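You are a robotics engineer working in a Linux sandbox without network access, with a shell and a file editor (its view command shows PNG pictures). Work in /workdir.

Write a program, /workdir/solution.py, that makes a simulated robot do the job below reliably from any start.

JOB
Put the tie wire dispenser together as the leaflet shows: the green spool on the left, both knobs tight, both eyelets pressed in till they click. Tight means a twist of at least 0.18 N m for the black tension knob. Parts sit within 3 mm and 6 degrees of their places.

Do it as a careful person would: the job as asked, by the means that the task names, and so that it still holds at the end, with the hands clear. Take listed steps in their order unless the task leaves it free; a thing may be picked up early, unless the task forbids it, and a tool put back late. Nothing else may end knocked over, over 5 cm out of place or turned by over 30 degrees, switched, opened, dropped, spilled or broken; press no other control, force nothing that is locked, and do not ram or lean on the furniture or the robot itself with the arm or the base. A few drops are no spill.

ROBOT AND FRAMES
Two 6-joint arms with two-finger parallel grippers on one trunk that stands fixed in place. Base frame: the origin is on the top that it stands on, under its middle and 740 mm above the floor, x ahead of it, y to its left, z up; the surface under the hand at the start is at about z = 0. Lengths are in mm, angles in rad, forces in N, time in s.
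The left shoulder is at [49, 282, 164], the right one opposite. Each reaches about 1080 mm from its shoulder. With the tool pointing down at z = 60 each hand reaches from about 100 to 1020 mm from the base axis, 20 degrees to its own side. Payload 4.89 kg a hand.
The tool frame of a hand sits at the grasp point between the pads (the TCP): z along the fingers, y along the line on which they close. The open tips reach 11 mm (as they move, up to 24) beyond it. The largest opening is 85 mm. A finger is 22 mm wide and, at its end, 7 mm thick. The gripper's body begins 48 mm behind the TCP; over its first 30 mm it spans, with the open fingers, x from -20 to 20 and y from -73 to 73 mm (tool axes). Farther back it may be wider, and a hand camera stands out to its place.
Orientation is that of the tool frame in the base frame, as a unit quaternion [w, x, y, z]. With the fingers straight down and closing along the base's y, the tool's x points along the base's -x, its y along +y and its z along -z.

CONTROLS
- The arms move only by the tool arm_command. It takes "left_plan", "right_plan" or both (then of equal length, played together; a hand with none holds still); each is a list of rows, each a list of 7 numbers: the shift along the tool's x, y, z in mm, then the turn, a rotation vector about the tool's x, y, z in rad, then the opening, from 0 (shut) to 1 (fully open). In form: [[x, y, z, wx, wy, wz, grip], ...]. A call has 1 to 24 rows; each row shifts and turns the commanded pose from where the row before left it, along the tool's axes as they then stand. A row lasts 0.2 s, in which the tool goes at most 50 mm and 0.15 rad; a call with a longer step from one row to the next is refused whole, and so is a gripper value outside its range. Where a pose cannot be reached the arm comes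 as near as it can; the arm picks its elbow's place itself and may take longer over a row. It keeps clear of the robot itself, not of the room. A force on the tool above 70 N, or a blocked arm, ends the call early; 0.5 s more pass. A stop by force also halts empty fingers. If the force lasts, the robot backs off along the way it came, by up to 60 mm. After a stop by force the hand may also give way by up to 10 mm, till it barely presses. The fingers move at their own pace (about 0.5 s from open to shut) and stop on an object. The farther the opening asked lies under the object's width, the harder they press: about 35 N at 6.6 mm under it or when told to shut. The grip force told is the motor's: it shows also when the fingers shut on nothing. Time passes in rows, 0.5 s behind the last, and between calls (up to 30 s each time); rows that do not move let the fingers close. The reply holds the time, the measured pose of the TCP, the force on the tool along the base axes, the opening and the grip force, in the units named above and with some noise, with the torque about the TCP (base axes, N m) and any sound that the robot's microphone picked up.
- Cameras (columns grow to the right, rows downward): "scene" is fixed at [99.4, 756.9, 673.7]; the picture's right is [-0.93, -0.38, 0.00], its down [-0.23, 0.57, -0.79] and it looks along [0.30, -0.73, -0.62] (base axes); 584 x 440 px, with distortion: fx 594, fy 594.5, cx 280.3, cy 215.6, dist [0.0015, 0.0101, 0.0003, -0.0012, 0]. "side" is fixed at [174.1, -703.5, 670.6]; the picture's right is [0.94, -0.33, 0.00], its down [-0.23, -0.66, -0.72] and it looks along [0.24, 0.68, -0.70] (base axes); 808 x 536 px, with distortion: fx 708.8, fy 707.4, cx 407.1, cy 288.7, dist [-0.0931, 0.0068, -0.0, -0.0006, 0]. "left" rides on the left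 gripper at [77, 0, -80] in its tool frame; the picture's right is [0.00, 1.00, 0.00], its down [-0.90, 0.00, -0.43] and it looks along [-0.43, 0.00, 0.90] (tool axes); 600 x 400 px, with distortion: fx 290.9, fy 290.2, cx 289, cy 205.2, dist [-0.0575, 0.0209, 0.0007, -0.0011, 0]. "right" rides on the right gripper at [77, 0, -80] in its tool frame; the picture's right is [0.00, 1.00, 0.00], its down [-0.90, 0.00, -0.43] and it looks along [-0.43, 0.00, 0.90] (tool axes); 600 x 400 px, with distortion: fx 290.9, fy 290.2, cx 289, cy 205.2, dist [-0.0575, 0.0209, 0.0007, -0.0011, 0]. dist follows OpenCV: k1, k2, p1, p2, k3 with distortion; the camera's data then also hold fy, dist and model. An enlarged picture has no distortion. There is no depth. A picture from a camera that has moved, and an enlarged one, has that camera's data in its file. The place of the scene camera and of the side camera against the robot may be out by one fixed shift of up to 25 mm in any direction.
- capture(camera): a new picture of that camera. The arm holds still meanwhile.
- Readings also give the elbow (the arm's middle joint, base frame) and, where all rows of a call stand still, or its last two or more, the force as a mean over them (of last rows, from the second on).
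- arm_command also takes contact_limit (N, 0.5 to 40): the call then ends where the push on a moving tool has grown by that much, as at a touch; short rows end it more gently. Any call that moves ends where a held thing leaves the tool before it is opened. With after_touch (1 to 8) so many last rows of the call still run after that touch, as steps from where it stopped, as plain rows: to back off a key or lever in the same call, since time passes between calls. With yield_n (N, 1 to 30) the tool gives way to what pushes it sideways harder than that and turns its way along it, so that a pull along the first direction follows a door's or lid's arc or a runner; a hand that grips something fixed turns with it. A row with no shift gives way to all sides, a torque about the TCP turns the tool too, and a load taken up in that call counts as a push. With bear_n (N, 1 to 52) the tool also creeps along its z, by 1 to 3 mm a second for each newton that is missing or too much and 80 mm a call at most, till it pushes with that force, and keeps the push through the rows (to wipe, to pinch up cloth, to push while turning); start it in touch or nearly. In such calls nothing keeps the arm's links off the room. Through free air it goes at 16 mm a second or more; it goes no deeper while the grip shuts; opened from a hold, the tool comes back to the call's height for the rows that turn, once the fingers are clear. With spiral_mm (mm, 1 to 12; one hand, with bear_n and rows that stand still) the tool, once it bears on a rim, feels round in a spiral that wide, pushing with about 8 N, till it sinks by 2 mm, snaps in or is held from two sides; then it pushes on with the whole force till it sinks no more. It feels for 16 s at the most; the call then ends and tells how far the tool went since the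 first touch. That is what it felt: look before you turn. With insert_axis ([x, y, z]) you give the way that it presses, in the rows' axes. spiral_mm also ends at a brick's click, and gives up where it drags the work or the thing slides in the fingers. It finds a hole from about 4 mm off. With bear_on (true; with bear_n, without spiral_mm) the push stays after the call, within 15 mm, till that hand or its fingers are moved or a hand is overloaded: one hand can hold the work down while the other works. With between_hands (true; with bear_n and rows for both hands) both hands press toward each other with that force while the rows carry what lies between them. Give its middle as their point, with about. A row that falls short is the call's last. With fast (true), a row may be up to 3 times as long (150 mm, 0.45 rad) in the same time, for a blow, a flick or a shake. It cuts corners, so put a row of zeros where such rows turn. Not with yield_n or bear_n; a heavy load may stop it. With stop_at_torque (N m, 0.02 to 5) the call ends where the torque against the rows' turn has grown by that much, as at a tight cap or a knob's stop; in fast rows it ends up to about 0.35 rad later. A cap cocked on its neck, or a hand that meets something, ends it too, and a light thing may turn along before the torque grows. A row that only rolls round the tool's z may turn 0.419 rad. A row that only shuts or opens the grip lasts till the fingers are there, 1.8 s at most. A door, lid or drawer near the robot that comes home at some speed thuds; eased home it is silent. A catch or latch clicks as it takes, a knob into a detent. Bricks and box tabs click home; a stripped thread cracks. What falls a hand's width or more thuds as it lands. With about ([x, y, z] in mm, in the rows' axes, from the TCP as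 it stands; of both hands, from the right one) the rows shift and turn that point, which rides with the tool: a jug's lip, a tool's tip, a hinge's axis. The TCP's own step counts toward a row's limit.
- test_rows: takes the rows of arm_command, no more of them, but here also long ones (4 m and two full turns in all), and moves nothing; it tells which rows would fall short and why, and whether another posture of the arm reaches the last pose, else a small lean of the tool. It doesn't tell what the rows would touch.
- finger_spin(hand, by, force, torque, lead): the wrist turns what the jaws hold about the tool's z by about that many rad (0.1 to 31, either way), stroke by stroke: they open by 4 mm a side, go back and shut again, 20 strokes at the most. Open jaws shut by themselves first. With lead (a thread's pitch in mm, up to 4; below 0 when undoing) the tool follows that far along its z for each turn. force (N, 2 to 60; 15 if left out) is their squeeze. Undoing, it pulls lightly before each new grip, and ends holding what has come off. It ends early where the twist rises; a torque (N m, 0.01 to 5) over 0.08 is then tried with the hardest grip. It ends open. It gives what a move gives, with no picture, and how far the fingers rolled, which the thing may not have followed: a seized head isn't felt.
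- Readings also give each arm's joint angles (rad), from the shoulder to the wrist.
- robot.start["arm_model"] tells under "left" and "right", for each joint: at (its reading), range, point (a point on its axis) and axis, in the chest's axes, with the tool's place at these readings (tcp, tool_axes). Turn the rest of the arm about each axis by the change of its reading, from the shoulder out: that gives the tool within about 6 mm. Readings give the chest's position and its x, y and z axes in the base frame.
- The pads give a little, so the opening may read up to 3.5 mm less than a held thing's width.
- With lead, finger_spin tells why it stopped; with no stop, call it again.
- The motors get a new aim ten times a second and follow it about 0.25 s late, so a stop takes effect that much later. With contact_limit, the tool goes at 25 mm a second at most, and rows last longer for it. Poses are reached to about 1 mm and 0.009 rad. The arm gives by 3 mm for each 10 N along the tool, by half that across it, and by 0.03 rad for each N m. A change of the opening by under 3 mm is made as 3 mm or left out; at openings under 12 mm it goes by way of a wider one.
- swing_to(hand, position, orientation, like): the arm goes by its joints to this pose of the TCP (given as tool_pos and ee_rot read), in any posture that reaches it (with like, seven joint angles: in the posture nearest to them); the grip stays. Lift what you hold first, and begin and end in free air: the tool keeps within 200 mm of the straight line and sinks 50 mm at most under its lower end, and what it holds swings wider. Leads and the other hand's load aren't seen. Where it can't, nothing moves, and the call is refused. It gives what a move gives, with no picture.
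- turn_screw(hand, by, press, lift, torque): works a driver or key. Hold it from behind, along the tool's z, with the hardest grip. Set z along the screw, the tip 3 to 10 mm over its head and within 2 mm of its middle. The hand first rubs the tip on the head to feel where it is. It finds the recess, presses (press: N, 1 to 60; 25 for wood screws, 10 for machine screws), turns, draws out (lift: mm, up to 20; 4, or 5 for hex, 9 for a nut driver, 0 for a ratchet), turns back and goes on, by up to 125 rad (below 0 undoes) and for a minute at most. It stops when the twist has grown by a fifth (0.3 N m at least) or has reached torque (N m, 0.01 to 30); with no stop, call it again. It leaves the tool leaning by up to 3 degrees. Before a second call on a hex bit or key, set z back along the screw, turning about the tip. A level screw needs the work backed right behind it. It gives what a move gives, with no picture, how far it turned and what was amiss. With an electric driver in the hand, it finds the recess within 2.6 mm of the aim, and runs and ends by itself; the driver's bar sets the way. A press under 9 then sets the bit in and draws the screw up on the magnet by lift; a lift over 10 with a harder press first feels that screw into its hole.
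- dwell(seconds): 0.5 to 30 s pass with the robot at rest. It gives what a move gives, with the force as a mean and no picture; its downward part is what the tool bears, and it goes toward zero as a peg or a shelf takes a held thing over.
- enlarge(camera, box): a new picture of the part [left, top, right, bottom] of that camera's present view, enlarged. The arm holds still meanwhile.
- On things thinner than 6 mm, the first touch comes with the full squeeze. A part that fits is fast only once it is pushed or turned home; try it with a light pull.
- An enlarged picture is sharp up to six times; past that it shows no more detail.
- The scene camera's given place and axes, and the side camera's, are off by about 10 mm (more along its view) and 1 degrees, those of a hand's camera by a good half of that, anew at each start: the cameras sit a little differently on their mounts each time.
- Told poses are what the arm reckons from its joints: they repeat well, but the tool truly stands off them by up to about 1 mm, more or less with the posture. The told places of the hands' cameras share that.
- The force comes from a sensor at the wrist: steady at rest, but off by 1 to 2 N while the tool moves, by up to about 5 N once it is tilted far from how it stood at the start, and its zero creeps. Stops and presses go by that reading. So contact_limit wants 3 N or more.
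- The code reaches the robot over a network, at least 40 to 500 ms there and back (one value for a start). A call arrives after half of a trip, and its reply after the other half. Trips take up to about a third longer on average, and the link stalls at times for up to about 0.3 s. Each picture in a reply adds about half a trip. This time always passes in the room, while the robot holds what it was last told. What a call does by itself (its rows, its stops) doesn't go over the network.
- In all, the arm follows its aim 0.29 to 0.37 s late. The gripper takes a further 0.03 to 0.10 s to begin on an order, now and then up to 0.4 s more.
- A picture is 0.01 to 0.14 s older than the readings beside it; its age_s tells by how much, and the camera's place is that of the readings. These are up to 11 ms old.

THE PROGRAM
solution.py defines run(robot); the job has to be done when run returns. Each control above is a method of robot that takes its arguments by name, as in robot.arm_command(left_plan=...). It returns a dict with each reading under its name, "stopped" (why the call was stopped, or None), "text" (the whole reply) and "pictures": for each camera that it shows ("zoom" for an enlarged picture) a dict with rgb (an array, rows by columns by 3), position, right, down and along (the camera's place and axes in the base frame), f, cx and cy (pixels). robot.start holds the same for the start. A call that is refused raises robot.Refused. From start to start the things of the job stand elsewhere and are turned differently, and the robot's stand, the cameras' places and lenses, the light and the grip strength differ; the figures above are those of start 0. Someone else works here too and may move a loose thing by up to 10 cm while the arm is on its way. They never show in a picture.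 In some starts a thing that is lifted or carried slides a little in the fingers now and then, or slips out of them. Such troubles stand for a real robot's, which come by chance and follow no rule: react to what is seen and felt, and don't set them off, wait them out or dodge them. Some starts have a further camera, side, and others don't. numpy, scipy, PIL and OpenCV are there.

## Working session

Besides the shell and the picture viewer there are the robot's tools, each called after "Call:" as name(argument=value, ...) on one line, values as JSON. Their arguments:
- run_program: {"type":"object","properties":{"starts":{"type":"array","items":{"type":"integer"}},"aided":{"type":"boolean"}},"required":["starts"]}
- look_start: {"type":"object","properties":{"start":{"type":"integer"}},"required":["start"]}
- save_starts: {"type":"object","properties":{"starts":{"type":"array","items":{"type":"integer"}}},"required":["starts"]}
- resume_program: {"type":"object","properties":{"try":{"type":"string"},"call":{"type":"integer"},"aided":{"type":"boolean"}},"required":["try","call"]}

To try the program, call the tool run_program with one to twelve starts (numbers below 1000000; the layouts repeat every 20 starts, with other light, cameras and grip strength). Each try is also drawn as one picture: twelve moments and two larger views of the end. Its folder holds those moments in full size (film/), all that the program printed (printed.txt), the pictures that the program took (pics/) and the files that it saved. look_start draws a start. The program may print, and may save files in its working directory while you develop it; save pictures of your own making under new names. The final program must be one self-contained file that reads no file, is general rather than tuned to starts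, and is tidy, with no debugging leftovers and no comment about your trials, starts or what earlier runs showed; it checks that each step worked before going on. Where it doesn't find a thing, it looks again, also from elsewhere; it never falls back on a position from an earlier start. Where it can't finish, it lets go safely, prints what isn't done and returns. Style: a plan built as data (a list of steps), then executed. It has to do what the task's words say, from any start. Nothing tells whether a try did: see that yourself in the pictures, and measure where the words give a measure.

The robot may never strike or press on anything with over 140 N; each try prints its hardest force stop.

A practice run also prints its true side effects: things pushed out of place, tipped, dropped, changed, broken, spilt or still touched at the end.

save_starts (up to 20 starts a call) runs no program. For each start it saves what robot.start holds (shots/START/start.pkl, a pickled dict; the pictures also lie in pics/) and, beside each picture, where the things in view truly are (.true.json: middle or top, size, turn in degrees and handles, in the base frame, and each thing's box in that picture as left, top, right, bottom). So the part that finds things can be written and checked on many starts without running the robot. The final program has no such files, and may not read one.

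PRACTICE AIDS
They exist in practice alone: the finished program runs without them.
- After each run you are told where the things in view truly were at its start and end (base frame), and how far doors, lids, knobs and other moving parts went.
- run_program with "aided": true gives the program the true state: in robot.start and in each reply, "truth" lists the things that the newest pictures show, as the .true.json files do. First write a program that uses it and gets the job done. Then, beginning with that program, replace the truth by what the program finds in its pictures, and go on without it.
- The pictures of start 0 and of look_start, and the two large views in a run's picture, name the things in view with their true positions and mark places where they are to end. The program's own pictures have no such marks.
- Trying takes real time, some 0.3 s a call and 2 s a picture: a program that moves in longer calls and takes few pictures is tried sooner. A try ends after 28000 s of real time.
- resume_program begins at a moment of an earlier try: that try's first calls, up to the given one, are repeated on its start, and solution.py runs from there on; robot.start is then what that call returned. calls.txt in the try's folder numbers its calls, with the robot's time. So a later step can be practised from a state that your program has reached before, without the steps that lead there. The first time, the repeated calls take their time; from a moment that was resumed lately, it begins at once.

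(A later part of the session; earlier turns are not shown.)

```bash
cd /workdir && wc -l src/*.py && cat src/00_head.py src/10_geometry.py src/20_parts.py
```

```text
   11 src/00_head.py
  143 src/10_geometry.py
  138 src/20_parts.py
  203 src/30_vision.py
  235 src/35_finding.py
  122 src/40_arm.py
  251 src/45_planning.py
  144 src/50_robot.py
  172 src/55_bench.py
  326 src/60_job.py
   61 src/70_plan.py
 1806 total
"""Assembles the tie wire dispenser as its leaflet shows."""
import itertools
from dataclasses import dataclass, replace
from functools import cached_property, lru_cache

import cv2
import numpy as np
from scipy.linalg import block_diag
from scipy.spatial.transform import Rotation


# ---------------------------------------------------------------------------
# Geometry
# ---------------------------------------------------------------------------
X_AXIS, Y_AXIS, UP = np.eye(3)


def rot(vector):
    return Rotation.from_rotvec(vector).as_matrix()


def rotvec(matrix):
    return Rotation.from_matrix(matrix).as_rotvec()


def norm(v):
    return np.linalg.norm(v, axis=-1)


def unit(v):
    v = np.asarray(v, float)
    return v / np.maximum(norm(v), 1e-9)[..., None]


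def angle(a, b):
    return np.arccos(np.clip(np.sum(unit(a) * unit(b), -1), -1, 1))


def turn_onto(a, b):
    """The least rotation that takes direction a to direction b."""
    axis = np.cross(a, b)
    if norm(axis) < 1e-9:
        axis = np.cross(a, X_AXIS if abs(a[0]) < 0.9 else Y_AXIS)
    return rot(unit(axis) * angle(a, b))


def downward(yaw=0.0, pitch=0.0):
    """Tool axes with the fingers down; a positive pitch swings them toward the camera's side."""
    return rot(UP * yaw) @ np.diag([-1.0, 1.0, -1.0]) @ rot(Y_AXIS * pitch)


class Pose:
    """A rigid placement: position p and axes R."""

    def __init__(self, p=(0, 0, 0), R=np.eye(3)):
        self.p, self.R = np.array(p, float), np.array(R, float)

    def __matmul__(self, other):
        return Pose(self.world(other.p), self.R @ other.R)

    @property
    def z(self):
        return self.R[:, 2]

    def inverse(self):
        return Pose(-self.p @ self.R, self.R.T)

    def world(self, points):
        return np.asarray(points, float) @ self.R.T + self.p

    def local(self, points):
        return (np.asarray(points, float) - self.p) @ self.R

    def shifted(self, shift):
        return Pose(self.p + shift, self.R)

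    def toward(self, other, share):
        turn = rot(rotvec(self.R.T @ other.R) * share)
        return Pose(self.p + (other.p - self.p) * share, self.R @ turn)

    def gap(self, other):
        """Distance and angle to another pose."""
        return norm(other.p - self.p), norm(rotvec(self.R.T @ other.R))


def circle(x, y, z, radius, count):
    a = (np.arange(count) + 0.5) * 2 * np.pi / count
    radial = np.stack([np.cos(a), np.sin(a), 0 * a], 1)
    return radial * radius + [x, y, z], np.cross(UP, radial)


def line(a, b, spacing):
    a, b = np.asarray(a, float), np.asarray(b, float)
    count = int(np.clip(norm(b - a) / spacing + 0.3, 2, 60))
    share = (np.arange(count)[:, None] + 0.5) / count
    return a + (b - a) * share, np.tile(unit(b - a), (count, 1))


class Shape:
    """A solid of upright rods (x, y, z0, z1, r) and boxes (x0, x1, y0, y1, z0, z1).

    rims (x, y, z, r) are circles seen on its faces; spacing is that of its edge samples.
    """

    def __init__(self, rods=(), boxes=(), rims=(), spacing=2.5):
        self.rods = np.array(rods, float).reshape(-1, 5)
        self.boxes = np.sort(np.array(boxes, float).reshape(-1, 3, 2), axis=2)
        self.spacing = spacing
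        circles = [(x, y, z, r) for x, y, z0, z1, r in self.rods for z in (z0, z1)] + list(rims)
        edges = [circle(*c, int(np.clip(6.3 * c[3] / spacing, 16, 48))) for c in circles]
        for box in self.boxes:
            corners = np.array(list(itertools.product(*box)))
            edges += [line(corners[i], corners[i | bit], spacing)
                      for i in range(8) for bit in (1, 2, 4) if not i & bit]
        self.points, self.tangents = (np.concatenate(e) for e in zip(*edges))
        self.radius = norm(self.points).max()
        ends = np.concatenate([self.boxes[:, :, 0], self.boxes[:, :, 1], self.points])
        self.middle, self.half = (ends.max(0) + ends.min(0)) / 2, np.ptp(ends, axis=0) / 2

    def outline(self, eye):
        """Points and tangents of all edges, with the rods' flanks as they show from eye."""
        edges = [(self.points, self.tangents)]
        for x, y, z0, z1, r in self.rods:
            bearing = np.arctan2(eye[1] - y, eye[0] - x)
            spread = np.arccos(r / max(np.hypot(eye[0] - x, eye[1] - y), r))
            for a in (bearing - spread, bearing + spread):
                foot = [x + r * np.cos(a), y + r * np.sin(a)]
                edges.append(line(foot + [z0], foot + [z1], self.spacing))
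        return (np.concatenate(e) for e in zip(*edges))

    def hides(self, points, eye, grow=-0.15):
        """Which of the points the solid, grown by that much, hides from eye."""
        ray = eye - points + 1e-9
        hidden = np.zeros(len(points), bool)
        for box in self.boxes:
            t = np.sort((box + [-grow, grow] - points[:, :, None]) / ray[:, :, None], axis=2)
            hidden |= np.maximum(t[:, :, 0].max(1), 0) < np.minimum(t[:, :, 1].min(1), 1)
        for x, y, z0, z1, r in self.rods:
            t = np.sort(([z0 - grow, z1 + grow] - points[:, 2:]) / ray[:, 2:], axis=1)
            offset, flat = points[:, :2] - [x, y], ray[:, :2]
            a = np.sum(flat ** 2, 1)
            middle = -np.sum(offset * flat, 1) / a
            half = np.sqrt(np.maximum(middle ** 2 - (np.sum(offset ** 2, 1) - (r + grow) ** 2) / a, 0))
            hidden |= (np.maximum(np.maximum(t[:, 0], middle - half), 0)
                       < np.minimum(np.minimum(t[:, 1], middle + half), 1))
        return hidden

    def distance(self, points):
        """Signed distance of points from the solid."""
        excesses = [np.abs(points - box.mean(1)) - np.ptp(box, axis=1) / 2 for box in self.boxes]
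        excesses += [np.stack([norm(points[..., :2] - [x, y]) - r,
                               np.abs(points[..., 2] - (z0 + z1) / 2) - (z1 - z0) / 2], -1)
                     for x, y, z0, z1, r in self.rods]
        return np.min([norm(np.maximum(e, 0)) + np.minimum(e.max(-1), 0) for e in excesses], axis=0)


# ---------------------------------------------------------------------------
# The dispenser's parts, the work board and the gripper
# ---------------------------------------------------------------------------
@dataclass(frozen=True, eq=False)
class Kind:
    """A sort of part. Its origin is the middle of the body that the fingers take, z its axis."""
    name: str
    shape: Shape
    width: float        # across that body
    height: float       # of that body
    stand: float        # of the origin over a top that the part stands on
    colour: str
    count: int
    reversible: bool = True


def ring(radius, height, bore, spacing):
    return Shape([(0, 0, -height / 2, height / 2, radius)], spacing=spacing,
                 rims=[(0, 0, -height / 2, bore), (0, 0, height / 2, bore)])


SPOOL = Shape([(0, 0, -25, -22, 27.4), (0, 0, -22, 22, 26.4), (0, 0, 22, 25, 27.4)],
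              rims=[(0, 0, -25, 7.5), (0, 0, 25, 7.5)], spacing=4)
EYELET_HOLE_Y, LEG_Y = 48.0, 72.0
PAD = Kind("brake pad", ring(20.78, 8.4, 6.3, 2.8), 42, 9, 4.5, "cork", 2)
GREEN_SPOOL = Kind("green spool", SPOOL, 54.8, 50, 25, "green", 1)
BARE_SPOOL = Kind("bare spool", SPOOL, 54.8, 50, 25, "grey", 1)
COLLAR = Kind("thrust collar", ring(12.87, 11.4, 6.4, 2), 26, 12, 6, "blue", 2)
KNOB = Kind("tension knob", Shape([(0, 0, -5.5, 5.4, 15.5), (0, 0, -10.5, -5.5, 9.3)],
                                  rims=[(0, 0, 5.4, 5), (0, 0, -10.5, 5)], spacing=2.2),
            31.6, 11, 10.5, "black", 2, False)
EYELET = Kind("guide eyelet", Shape([(0, 0, -5, 5, 8.9), (0, 0, -12, -5, 5)],
                                    rims=[(0, 0, 5, 3.7)], spacing=1.5), 18, 10, 12, "white", 2, False)
BRIDGE = Kind("guide bridge", Shape([(0, s * LEG_Y, -54, -4, 5) for s in (-1, 1)], [(-11, 11, -84, 84, -4, 4)],
                                    [(0, s * EYELET_HOLE_Y, z, 5.4) for s in (-1, 1) for z in (-4, 4)], 4),
              22, 8, 54, "grey", 1, False)
KINDS = (GREEN_SPOOL, BARE_SPOOL, PAD, COLLAR, KNOB, EYELET, BRIDGE)

# Foot and board share one frame: its origin lies on the board under the middle of the foot.
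SPINDLE_X, SPINDLE_Y, SPINDLE_TOP = 27.3, 48.0, 95.0
SOCKET_X, SOCKET_TOP, PLATE_TOP, BOARD_TOP = -41.7, 31.0, 16.0, 14.0
FOOT = Shape(
    [rod for s in (-1, 1) for rod in ((SOCKET_X, s * LEG_Y, 15.5, 30.8, 10.75),
                                      (SPINDLE_X, s * SPINDLE_Y, 15.5, 82.8, 5.9),
                                      (SPINDLE_X, s * SPINDLE_Y, 84.8, 94, 3.9))],
    [(-63.85, 63.85, -93.73, 93.73, 1, 14.7)],
    [rim for s in (-1, 1) for rim in ((SOCKET_X, s * LEG_Y, 30.8, 5.9),
                                      (SPINDLE_X, s * SPINDLE_Y, SPINDLE_TOP, 3))])
BOARD = Shape(boxes=[(-160, 140, -430, 430, -BOARD_TOP, 0), (-73, 73, -103, 103, 0, 6),
                     (73, 107, -379.5, -200.5, 0, 14), (-17, 17, -337, -233, 0, 7.5)], spacing=8)
SHEET, SHEET_LEAN = Shape(boxes=[(0, 0.5, -210, 210, 0, 306)], spacing=6), 0.524
LEAFLET = Shape(boxes=[(-4, 170, -215, 215, -20, 312)], spacing=15)
BEHIND_BOARD = Shape(boxes=[(-20, 170, -350, 350, -20, 312)], spacing=15)
MAST = Shape(boxes=[(-130, 80, -45, 45, 0, 120), (-130, 25, -45, 45, 0, 900)], spacing=15)
TABLE = Shape(boxes=[(-400, 900, -1200, 1200, -100, 0)], spacing=900)
WALL = Shape(boxes=[(780, 1100, -1200, 1200, 0, 1500)], spacing=900)


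@dataclass(eq=False)
class Thing:
    """A solid at a place; kind is set where it is one of the parts."""
    shape: Shape
    pose: Pose
    kind: Kind = None

    def moved(self, pose):
        return Thing(self.shape, pose, self.kind)

    def hides(self, points, eye, grow=-0.15):
        return self.shape.hides(self.pose.local(points), self.pose.local(eye), grow)

    @cached_property
    def points(self):
        return self.pose.world(self.shape.points)

    @cached_property
    def middle(self):
        return self.pose.world(self.shape.middle)

    def distance(self, points, enough=np.inf):
        """Signed distances of points from the solid; those over enough may be given too small."""
        local = self.pose.local(points)
        result = (np.abs(local - self.shape.middle) - self.shape.half).max(-1)
        near = result < enough
        if near.any():
            result[near] = self.shape.distance(local[near])
        return result

    def gap(self, other, enough):
        """The distance from another thing, up to enough."""
        if norm(self.middle - other.middle) - norm(self.shape.half) - norm(other.shape.half) > enough:
            return enough
        return min(self.distance(other.points, enough).min(), other.distance(self.points, enough).min(), enough)

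    def edges(self, eye, screens=()):
        """Points and tangents of the edges that show from eye, past the screens."""
        local_eye = self.pose.local(eye)
        points, tangents = self.shape.outline(local_eye)
        shown = ~self.shape.hides(points, local_eye)
        points, tangents = self.pose.world(points[shown]), tangents[shown] @ self.pose.R.T
        for screen in screens:
            shown = ~screen.hides(points, eye, 1.0)
            points, tangents = points[shown], tangents[shown]
        return points, tangents


def part_at(kind, pose):
    return Thing(kind.shape, pose, kind)


MAX_OPENING, PAD_HALF, PAD_LENGTH = 85.0, 11.0, 37.5
CAMERA = Pose([77, 0, -80], np.array([[0, 1, 0], [-0.9023, 0, -0.4311], [-0.4311, 0, 0.9023]]).T)
CAMERA_PITCH = 0.4456       # the pitch of the tool at which its camera looks straight down


def tip(opening):
    """How far the fingertips reach beyond the TCP."""
    return np.sqrt(57.3 ** 2 - (opening / 2 - 6) ** 2) - 33.1


@lru_cache(None)
def fingers(opening):
    """Both fingers in the tool frame, pads first."""
    y, z = opening / 2, tip(opening)
    links = [(PAD_HALF, y, y + 7.5, z - PAD_LENGTH, z),
             (PAD_HALF, y + 7, y + 14, z - PAD_LENGTH, z - 6),
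             (14, y + 7, y + 23, z - PAD_LENGTH, z - 22),
             (20, y, y + 32, z - 58, z - PAD_LENGTH)]
    return Shape(boxes=[(-x, x, s * y0, s * y1, z0, z1) for x, y0, y1, z0, z1 in links for s in (-1, 1)],
                 spacing=3.5)


HAND = Shape([(0, 0, -142, -102, 43)],
             [(-22, 22, -30, 30, -102, -48), (-20, 20, -70, 70, -100, -52),
              (62, 102, -24, 24, -114, -72), (38, 70, -16, 16, -142, -105), (-58, -28, -22, 22, -122, -78)],
             spacing=12)
```

```bash
cd /workdir && cat src/30_vision.py
```

```text
# ---------------------------------------------------------------------------
# Pictures: edges, colours, and fitting shapes to them
# ---------------------------------------------------------------------------
class View:
    """An enlarged picture of a hand's camera.

    mount corrects the camera's told place, tones are taken against the reference,
    and screens are things known to stand in the way.
    """

    def __init__(self, picture, mount=Pose(), reference=(0, 0, 0), screens=()):
        u, _, vt = np.linalg.svd(np.array([picture[axis] for axis in ("right", "down", "along")]).T)
        self.told = Pose(picture["position"], u @ vt)
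        self.camera = self.told @ mount
        self.f, self.middle = picture["f"], np.array([picture["cx"], picture["cy"]])
        self.size = np.array(picture["rgb"].shape[1::-1])
        self.screens = list(screens)
        level = np.log(cv2.GaussianBlur(picture["rgb"].astype(np.float32), (0, 0), 0.9) + 18)
        light = level.mean(2)
        hue = cv2.GaussianBlur(level - light[..., None], (0, 0), 0.9)
        self.tones = np.dstack([light, 1.6 * (hue[..., 0] - hue[..., 1]), 2.4 * hue[..., 2]])
        self.tones -= np.float32(reference)
        self.edge_maps = lru_cache(4)(self.edge_maps)

    def project(self, points):
        x = self.camera.local(points)
        return self.f * x[..., :2] / np.maximum(x[..., 2:], 1) + self.middle

    def on_level(self, pixels, z):
        """Where the rays through the pixels meet the level z."""
        x = (np.asarray(pixels, float) - self.middle) / self.f
        ray = np.concatenate([x, np.ones_like(x[..., :1])], -1) @ self.camera.R.T
        return self.camera.p + ray * (z - self.camera.p[2]) / np.minimum(ray[..., 2:], -0.05)

    def shows(self, pixels, margin=4):
        return ((pixels > margin) & (pixels < self.size - 1 - margin)).all(-1)

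    def grain(self, point):
        """The size of a pixel at that point."""
        return max(self.camera.local(point)[2], 1) / self.f

    def sample(self, image, pixels):
        pixels = pixels.astype(np.float32)
        return cv2.remap(image, pixels[..., 0], pixels[..., 1], cv2.INTER_LINEAR, borderMode=cv2.BORDER_REPLICATE)

    def outline(self, thing):
        """A thing's visible edge points, with their pixels and their normals in the picture."""
        points, tangents = thing.edges(self.camera.p, self.screens)
        pixels = self.project(points)
        along = self.project(points + 0.1 * tangents) - pixels
        shown = self.shows(pixels) & (norm(along) > 0.03 / self.grain(thing.pose.p))
        return points[shown], pixels[shown], unit(along[shown])[:, ::-1] * [1, -1]

    def trace(self, pixels, normals, reach):
        """Offset and strength of the likeliest edge within reach pixels along each normal."""
        steps = np.arange(-reach - 2, reach + 3)
        track = pixels[:, None] + steps[:, None] * normals[:, None]
        across = normals[:, None, ::-1] * [1, -1]
        profile = np.mean([self.sample(self.tones, track + s * across) for s in (-1.5, 0, 1.5)], axis=0)
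        slope = norm(profile[:, 2:] - profile[:, :-2]) / 2
        before, here, after = slope[:, :-2], slope[:, 1:-1], slope[:, 2:]
        offset = steps[2:-2] + 0.5 * (before - after) / np.minimum(before - 2 * here + after, -1e-9)
        peak = (here >= before) & (here > after) & (here > 0.012)
        merit = peak * np.sqrt(np.minimum(here, 0.15)) * np.exp(-0.5 * (offset / (0.6 * reach)) ** 2)
        best = np.arange(len(pixels)), merit.argmax(1)
        return offset[best], here[best] * (merit[best] > 0)

    def misfit(self, thing, reach):
        """Edge points, their gaps (mm) to the picture's edges, the gaps' gradients, and weights."""
        points, pixels, normals = self.outline(thing)
        if len(points) == 0:
            return points, np.zeros(0), points, np.zeros(0)
        grain = self.grain(points.mean(0))
        offset, strength = self.trace(pixels, normals, int(np.clip(reach / grain, 2, 40)))
        x = self.camera.local(points)
        gradient = np.column_stack([normals, -np.sum(normals * x[:, :2], 1) / x[:, 2]])
        gradient *= grain * self.f / x[:, 2:]
        return points, np.where(strength > 0, offset * grain, 0), gradient, np.minimum(strength / 0.05, 1)

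    def match(self, thing):
        """The share, 0 to 1, of a thing's outline that the picture bears out, give or take a millimetre."""
        tolerance = max(0.4, 0.9 * self.grain(thing.pose.p))
        thing = fit(thing, [self], (4 * tolerance,), (1, 1) + (FIXED,) * 4, self.camera.R)
        points, gap, _, weight = self.misfit(thing, 2 * tolerance)
        return np.sum(np.sqrt(weight) * np.exp(-0.5 * (gap / tolerance) ** 2)) / max(len(points), 30)

    def edge_maps(self, shrink):
        """For eight directions, how near each pixel of the shrunk picture lies to such an edge."""
        tones = cv2.resize(self.tones, None, fx=1 / shrink, fy=1 / shrink, interpolation=cv2.INTER_AREA)
        gx, gy = (cv2.Sobel(tones, cv2.CV_32F, dx, 1 - dx) / 8 for dx in (1, 0))
        xx, xy, yy = (gx * gx).sum(2), (gx * gy).sum(2), (gy * gy).sum(2)
        bearing, strength = 0.5 * np.arctan2(2 * xy, xx - yy), np.sqrt(xx + yy)
        grid = np.dstack(np.meshgrid(*map(np.arange, strength.shape[::-1])))
        normal = np.dstack([np.cos(bearing), np.sin(bearing)])
        crest = (strength >= self.sample(strength, grid + normal)) & (strength >= self.sample(strength, grid - normal))
        value = crest * np.clip((strength - 0.008) / 0.04, 0, 1)
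        maps = [cv2.dilate((value * np.cos(bearing - k * np.pi / 8) ** 16).astype(np.float32), CROSS) for k in range(8)]
        return np.array([cv2.GaussianBlur(m, (0, 0), 0.8) for m in maps])


CROSS = cv2.getStructuringElement(cv2.MORPH_CROSS, (3, 3))
FREE, FIXED = 0.0, 1e4
LEVER = 30.0        # mm that a turn of one radian counts as


def robust_step(jacobian, gap, weight, scale, stiffness, strain):
    """A least-squares step that discounts outliers and is drawn toward undoing the strain."""
    step = np.zeros(len(stiffness))
    for _ in range(6):
        w = weight / (1 + ((gap - jacobian @ step) / scale) ** 2)
        step = np.linalg.solve(jacobian.T @ (jacobian * w[:, None]) + np.diag(stiffness + 0.03),
                               jacobian.T @ (w * gap) - stiffness * strain)
    return step


def fit(thing, views, reaches, stiffness=(FREE,) * 6, axes=np.eye(3)):
    """Moves a thing till its outline lies on the pictures' edges, looking within each reach (mm) in turn.

    stiffness ties it to where it was: along, then about, the given axes.
    Several pictures may disagree a little: each is given an offset of its own.
    """
    start, offsets = thing.pose, np.zeros((len(views), 2))
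    stiffness = np.concatenate([stiffness, np.full(offsets.size, 4.0 if len(views) > 1 else FIXED)])
    for reach in reaches:
        pose = thing.pose
        found = [view.misfit(thing.moved(pose.shifted(view.camera.R[:, :2] @ offset)), reach)
                 for view, offset in zip(views, offsets)]
        points, gap, weight = (np.concatenate([f[i] for f in found]) for i in (0, 1, 3))
        gradient = np.concatenate([f[2] @ view.camera.R.T for f, view in zip(found, views)])
        jacobian = np.hstack([gradient @ axes, np.cross(points - pose.p, gradient) @ axes / LEVER,
                              block_diag(*[f[2][:, :2] for f in found])])
        strain = np.concatenate([(pose.p - start.p) @ axes, rotvec(pose.R @ start.R.T) @ axes * LEVER, *offsets])
        step = robust_step(jacobian, gap, weight, max(0.15, reach / 4), stiffness, strain)
        thing = thing.moved(Pose(pose.p + axes @ step[:3], rot(axes @ step[3:6] / LEVER) @ pose.R))
        offsets += step[6:].reshape(-1, 2)
    return thing


def sweep(view, guesses, span, cell, keep):
    """Slides each guess across the picture by up to span (mm), in cells of that size; gives the best few."""
    grain = view.grain(guesses[0].pose.p)
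    shrink = max(1.0, round(2 * cell / grain) / 2)
    cells = int(span / grain / shrink) + 1
    maps = np.pad(view.edge_maps(shrink), [(0, 0), (cells, cells), (cells, cells)])
    windows = np.lib.stride_tricks.sliding_window_view(maps, (2 * cells + 1,) * 2, axis=(1, 2))
    results = []
    for guess in guesses:
        _, pixels, normals = view.outline(guess)
        if len(pixels) < 20:
            continue
        u, v = np.minimum((pixels + 0.5) / shrink, np.array(windows.shape[2:0:-1]) - 1).astype(int).T
        direction = np.round(np.arctan2(normals[:, 1], normals[:, 0]) * 8 / np.pi).astype(int) % 8
        votes = windows[direction, v, u].mean(0)
        row, column = np.unravel_index(votes.argmax(), votes.shape)
        shift = (np.array([column, row]) - cells) * shrink * view.grain(guess.pose.p)
        results.append((votes.max(), guess.moved(guess.pose.shifted(view.camera.R[:, :2] @ shift))))
    return [thing for _, thing in sorted(results, key=lambda r: -r[0])[:keep]]


def triangulate(guess, views, span, cell):
    """Moves a guess to where the rays meet along which it best fits each picture."""
    normal, moment = np.eye(3) / 200, guess.pose.p / 200
    for view in views:
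        for seen in sweep(view, [guess], span, cell, 1):
            ray = unit(seen.pose.p - view.camera.p)
            across = np.eye(3) - np.outer(ray, ray)
            normal, moment = normal + across, moment + across @ seen.pose.p
    return guess.moved(Pose(np.linalg.solve(normal, moment), guess.pose.R))


def calibrate(foot, views):
    """Fits the foot's place and the camera's mount together; gives both."""
    sightings = []
    for view in views:
        guesses = [foot.moved(Pose(foot.pose.p + view.camera.z * depth, rot(UP * yaw) @ foot.pose.R))
                   for depth in np.linspace(-18, 18, 7) for yaw in (-0.035, 0, 0.035)]
        fits = [fit(guess, [view], (2.5, 2, 1.5, 1.5, 1, 1), (0, 0, 0, 2, 2, 0))
                for guess in sweep(view, guesses, 25, 1.0, 3)]
        sightings.append(view.camera.inverse() @ max(fits or [foot], key=view.match).pose)
    mount, strain = Pose(), np.zeros(10)
    lever = np.array([1, 1, 1, 80, 1, 1, 1, 200, 200, 200])
    stiffness = np.array([0, 0, 0.3, 0] + [0.03] * 6)
    for turn, scale in enumerate((20, 4, 1, 0.5, 0.4, 0.3, 0.25, 0.2, 0.15, 0.15)):
        rows = []
        for view, sighting in zip(views, sightings):
            view.camera = view.told @ mount
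            seen = view.camera @ sighting if turn < 3 else foot.pose
            points, gap, local, weight = view.misfit(foot.moved(seen), min(4 * scale, 1.5))
            gradient = local @ view.camera.R.T
            gap = gap + np.sum(gradient * (points - foot.pose.world(seen.local(points))), 1)
            rows.append(np.column_stack([gap, weight, gradient, np.cross(points - foot.pose.p, gradient)[:, 2],
                                         -local, np.cross(local, view.camera.local(points))]))
        rows = np.concatenate(rows)
        step = robust_step(rows[:, 2:] / lever, rows[:, 0], rows[:, 1], scale, stiffness, strain)
        strain += step
        step = step / lever
        foot = foot.moved(Pose(foot.pose.p + step[:3], rot(UP * step[3]) @ foot.pose.R))
        mount = mount @ Pose(step[4:7], rot(step[7:]))
    for view in views:
        view.camera = view.told @ mount
    return foot, mount
```

```bash
cd /workdir && cat src/35_finding.py
```

```text
# ---------------------------------------------------------------------------
# Finding things in pictures
# ---------------------------------------------------------------------------
# Ranges of lightness, red over green, and blue, against the wood of the board.
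COLOURS = {
    "cork": [(-1.6, 0.15, -0.7), (0.2, 0.48, -0.15)],
    "blue": [(-2.0, -1.6, 0.72), (0.6, -0.4, 2.4)],
    "green": [(-2.0, -2.2, 0.2), (0.3, -0.62, 1.1)],
    "black": [(-2.4, -0.42, -0.08), (-0.33, 0.06, 0.62)],
    "white": [(-0.75, -0.42, -0.03), (1.2, 0.02, 0.6)],
    "grey": [(-1.6, -0.48, 0.12), (1.0, -0.06, 0.7)],
    "cloth": [(-1.6, 0.42, -1.1), (0.4, 1.2, -0.3)],
}
CELL = 1.5
GRID = np.dstack(np.meshgrid(np.arange(40, 720, CELL), np.arange(-800, 800, CELL), [22.0])).astype(np.float32)
GOOD_MATCH = 0.6


def coloured(tones, colour):
    low, high = COLOURS[colour]
    return ((tones >= low) & (tones <= high)).all(-1)


def from_above(view):
    """The picture's tones laid out on GRID, and where it shows any."""
    pixels = view.project(GRID)
    return view.sample(view.tones, pixels), view.shows(pixels)


def patches(mask, least_area):
    """The smallest rectangle (middle, sides, yaw) around each large patch of a mask on GRID."""
    mask = cv2.morphologyEx(mask.astype(np.uint8), cv2.MORPH_OPEN, np.ones((7, 7)))
    for contour in cv2.findContours(mask, cv2.RETR_EXTERNAL, cv2.CHAIN_APPROX_SIMPLE)[0]:
        if cv2.contourArea(contour) * CELL ** 2 > least_area:
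            middle, sides, degrees = cv2.minAreaRect(GRID[contour[:, 0, 1], contour[:, 0, 0], :2])
            yield middle, np.array(sides), np.radians(degrees)


def find_foot(view):
    """The foot, roughly, as a red oblong of its size; None if the picture shows none."""
    tones, shown = from_above(view)
    redness = tones[..., 1] + 0.4 * tones[..., 2]
    guesses = []
    for level in np.median(redness[shown]) + np.arange(0.2, 0.7, 0.1):
        for middle, sides, yaw in patches(shown & (redness > level), 15000):
            if norm(np.sort(sides) - [130, 190]) < 35:
                yaw += np.pi / 2 * (sides[0] > sides[1])
                guesses += [Thing(FOOT, Pose([*middle, BOARD_TOP], rot(UP * (yaw + half)))) for half in (0, np.pi)]
    fits = [fit(foot, [view], (5, 4, 3, 2), (0, 0, 0.3, FIXED, FIXED, 0)) for foot in guesses]
    return max((foot for foot in fits if view.match(foot) > 0.4), key=view.match, default=None)


def find_leaflet(views, board):
    """The leaflet on its stand behind the board, as a solid to keep clear of; failing that, all the room there."""
    guesses = [Thing(SHEET, board.pose @ Pose([170, y, -BOARD_TOP], rot(UP * yaw) @ rot(Y_AXIS * SHEET_LEAN)))
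               for y in range(-180, 181, 30) for yaw in (-0.06, -0.03, 0, 0.03, 0.06)]
    fits = [fit(sheet, views, (8, 6, 4, 3), (0, 0, 1, FIXED, 1, 0))
            for view in views for sheet in sweep(view, guesses, 20, 3, 3)]
    sheet = max(fits, key=lambda sheet: mean_match(sheet, views), default=None)
    if sheet and mean_match(sheet, views) > 0.7:
        return Thing(LEAFLET, sheet.pose)
    return Thing(BEHIND_BOARD, guesses[len(guesses) // 2].pose)


def wood_tone(view, foot):
    """The board's tone in this picture, against which colours are judged."""
    spots = np.array([(x, y, 0) for x in range(-150, 131, 20) for y in range(-410, 411, 20) if abs(y) > 110])
    pixels = view.project(foot.pose.world(spots))
    return np.median(view.sample(view.tones, pixels[view.shows(pixels)][None])[0], axis=0)


def find_heaps(view, foot):
    """Boxes around the heaps of cloth that the picture shows."""
    tones, shown = from_above(view)
    shown &= foot.shape.distance(foot.pose.local(GRID)) > 30
    return [Thing(Shape(boxes=[(-x, x, -y, y, 0, 45), (25 - x, x - 25, 25 - y, y - 25, 0, 130)], spacing=20),
                  Pose([*middle, 0], rot(UP * yaw)))
            for middle, sides, yaw in patches(shown & coloured(tones, "cloth"), 8000) for x, y in [sides / 2]]


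def near_edges(things, view, width):
    """Where on GRID the things' edges show."""
    mask = np.zeros(GRID.shape[:2], np.uint8)
    for thing in things:
        points, tangents = thing.edges(view.camera.p)
        ends = [(view.on_level(view.project(points + s * tangents), GRID[0, 0, 2]) - GRID[0, 0])[:, :2] / CELL
                for s in (-8, 8)]
        cv2.polylines(mask, list(np.round(np.stack(ends, 1)).astype(np.int32)), False, 1, int(width / CELL))
    return mask > 0


def round_leads(kind, view, board):
    """Places where a patch of a round part's colour and size shows, each with its merit."""
    tones, shown = from_above(view)
    levels = np.clip((tones - np.median(tones[shown], axis=0)) * 60 + 128, 0, 255).astype(np.uint8)
    contrast = (levels.astype(np.float32) - cv2.medianBlur(levels, 2 * int(1.3 * kind.width) + 1)) / 60
    mask = coloured(tones, kind.colour)
    if kind.colour == "white":
        mask &= contrast[..., 0] > 0.12
    elif kind.colour == "black":
        mask &= contrast[..., 0] < -0.2
    elif kind.colour == "cork":
        mask &= (board.shape.distance(board.pose.local(GRID + [0, 0, 2])) > 2.1)
    elif kind.shape is SPOOL:
        mask |= coloured(tones, "grey") & (norm(contrast) > 0.17)
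    inner, outer = (cv2.blur((mask & shown).astype(np.float32), (int(k * kind.width / CELL) | 1,) * 2)
                    for k in (0.8, 2.0))
    merit = cv2.GaussianBlur(inner - 1.5 * outer, (0, 0), 2)
    peaks = (merit > 0.12) & (merit == cv2.dilate(merit, np.ones((int(1.2 * kind.width / CELL) | 1,) * 2)))
    return [(m, part_at(kind, Pose(p))) for m, p in zip(merit[peaks], GRID[peaks])]


def bar_leads(view, fixtures):
    """Places and bearings of long straight edges beside something grey, each with its merit."""
    tones, shown = from_above(view)
    unknown = cv2.erode(shown.astype(np.uint8), np.ones((5, 5))).astype(bool) & ~near_edges(fixtures, view, 7)
    grey = cv2.dilate(coloured(tones, "grey").astype(np.uint8), np.ones((5, 5))) > 0
    leads = []
    for channel in (0, 2):
        levels = np.clip(tones[..., channel] * 130 + 140, 0, 255).astype(np.uint8)
        segments = cv2.createLineSegmentDetector().detect(levels)[0]
        for a, b in [] if segments is None else segments.reshape(-1, 2, 2):
            if 40 < norm(b - a) * CELL < 190:
                column, row = np.clip(line(a, b, 2)[0], 0, np.array(grey.shape[::-1]) - 1).astype(int).T
                share = np.mean((unknown & grey)[row, column])
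                if share > 0.6:
                    axes = rot(UP * np.arctan2(a[0] - b[0], b[1] - a[1]))
                    leads.append((share * norm(b - a) * CELL / 170,
                                  part_at(BRIDGE, Pose(GRID[row, column].mean(0), axes))))
    return leads


def attitudes(lead, view):
    """The ways in which a part might lie where a lead shows."""
    kind, pixel = lead.kind, view.project(lead.pose.p)
    if kind is BRIDGE:
        bearing = np.arctan2(-lead.pose.R[0, 1], lead.pose.R[1, 1])
        rolls = [0, 180] + [s * r for s in (-1, 1) for r in (25, 45, 57, 68, 80, 92, 110)]
        return [lead.moved(Pose(view.on_level(pixel, 20 + 45 * max(np.cos(roll), 0)),
                                rot(UP * (bearing + yaw)) @ rot(X_AXIS * pitch) @ rot(Y_AXIS * roll)))
                for roll in np.radians(rolls) for pitch in (-0.14, 0, 0.14) for yaw in (-0.03, 0, 0.03)]
    count = 110 if kind.reversible else 220
    z = np.linspace(1, 0 if kind.reversible else -1, count)
    bearing = np.arange(count) * np.pi * (3 - 5 ** 0.5)
    axes = np.column_stack([np.sqrt(1 - z * z) * np.cos(bearing), np.sqrt(1 - z * z) * np.sin(bearing), z])
    return [lead.moved(Pose(lead.pose.p, turn_onto(UP, axis))) for axis in axes]


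def colour_agrees(part, view):
    """Whether enough of the part's surface shows to tell that it has its colour."""
    kind, eye = part.kind, view.camera.p
    if kind is BRIDGE:
        skin = [line([x, -80, z], [x, 80, z], 5)[0] for x, z in ((11, 0), (-11, 0), (8, 4), (-8, -4))]
    elif kind.shape is SPOOL:
        skin = [circle(0, 0, z, 26.4, 36)[0] for z in (-12, 0, 12)]
    else:
        skin = [circle(0, 0, s * kind.height / 2, 0.38 * kind.width, 24)[0] for s in (-1, 1)]
        skin += [circle(0, 0, 0, kind.width / 2, 24)[0]]
    points = part.pose.world(np.concatenate(skin))
    for screen, grow in [(part, -0.15)] + [(screen, 1.0) for screen in view.screens]:
        points = points[~screen.hides(points, eye, grow)]
    pixels = view.project(points)
    pixels = pixels[view.shows(pixels)]
    if len(pixels) < 8 or kind.shape is SPOOL and abs(part.pose.z @ unit(eye - part.pose.p)) > 0.982:
        return False
    tones = view.sample(view.tones, pixels[None])[0]
    if kind is BARE_SPOOL:
        return np.mean(coloured(tones, GREEN_SPOOL.colour)) < 0.05
    return np.mean(coloured(tones, kind.colour)) > 0.35


def mean_match(thing, views):
    return np.mean([view.match(thing) for view in views])


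def fineness(kind):
    """The size of a sweep's cells for this kind, and the reaches of the fit that follows."""
    cell = 1.6 if kind is BRIDGE else kind.shape.radius / 22
    return cell, np.array([3, 2, 1.5, 1, 1, 0.7, 0.7]) * np.clip(cell, 0.7, 1.3)


def recognise(guesses, views, span):
    """The part as it best fits the views, starting from the guesses; None if they don't bear it out.

    A part that may as well be standing upright is taken to be so.
    """
    kind = guesses[0].kind
    cell, reaches = fineness(kind)
    sightings = [fit(guess, [view], reaches[:5]) for view in views for guess in sweep(view, guesses, span, cell, 7)]
    fits = [fit(triangulate(sighting, views, 15, cell), views, reaches[1:]) for sighting in sightings]
    if not fits:
        return None
    best = max(fits, key=lambda part: mean_match(part, views))
    if kind.reversible and best.pose.z[2] < 0:
        best = best.moved(best.pose @ Pose(R=rot(X_AXIS * np.pi)))
    if best.pose.z[2] > 0.94:
        level = turn_onto(best.pose.z, UP) @ best.pose.R
        top = best.pose.world([0, 0, kind.height / 2])
        upright = fit(best.moved(Pose(top - UP * kind.height / 2, level)), views, reaches, (0, 0, 0, FIXED, FIXED, 0))
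        if mean_match(upright, views) > mean_match(best, views) - (0.09 if len(views) == 1 else 0.03):
            best = upright
    matches = [view.match(best) for view in views]
    if min(matches) > GOOD_MATCH - 0.08 and np.mean(matches) > GOOD_MATCH:
        return best if any(colour_agrees(best, view) for view in views) else None
    return None


def refit(thing, view, span, stiffness, axes=np.eye(3)):
    """A thing whose place is known to within span, as it best fits the view."""
    cell, reaches = fineness(thing.kind or BRIDGE)
    starts = [thing]
    for seen in sweep(view, [thing], span, min(cell, 0.8), 1):
        ray, free = seen.pose.p - view.camera.p, 1 / (np.array(stiffness[:3]) + 0.3)
        weights = axes @ np.diag(1 / free) @ axes.T
        starts.append(thing.moved(seen.pose.shifted(ray * ((thing.pose.p - seen.pose.p) @ weights @ ray) / (ray @ weights @ ray))))
    return max((fit(start, [view], reaches[1:], stiffness, axes) for start in starts), key=view.match)


def fit_held(part, view):
    """A part in the fingers, which may have slid or swung between them; None if the view doesn't bear it out."""
    tool, pivot = view.tool, Pose(view.tool.world([0, 0, 15]), view.tool.R)
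    guesses = [part.moved(pivot @ Pose(R=rot(Y_AXIS * swing)) @ pivot.inverse() @ part.pose)
               for swing in (0, -0.1, 0.1, -0.25, 0.25, -0.45, 0.45)]
    fits = [refit(guess, view, 8, (0.3, 1, 0.5, 10, 0.5, 10), tool.R) for guess in guesses]
    best = max(fits, key=lambda seen: view.match(seen) - 0.25 * seen.pose.gap(part.pose)[1])
    return best if view.match(best) > 0.45 else None


def come_to_rest(part, supports, eye):
    """The part moved along the line of sight onto what bears it, if that takes no more than 3 mm."""
    gap = min(support.distance(part.points).min() for support in supports) - 0.2
    ray = part.pose.p - eye
    return part.moved(part.pose.shifted(ray * gap / -ray[2])) if abs(gap) < 3 else part
```

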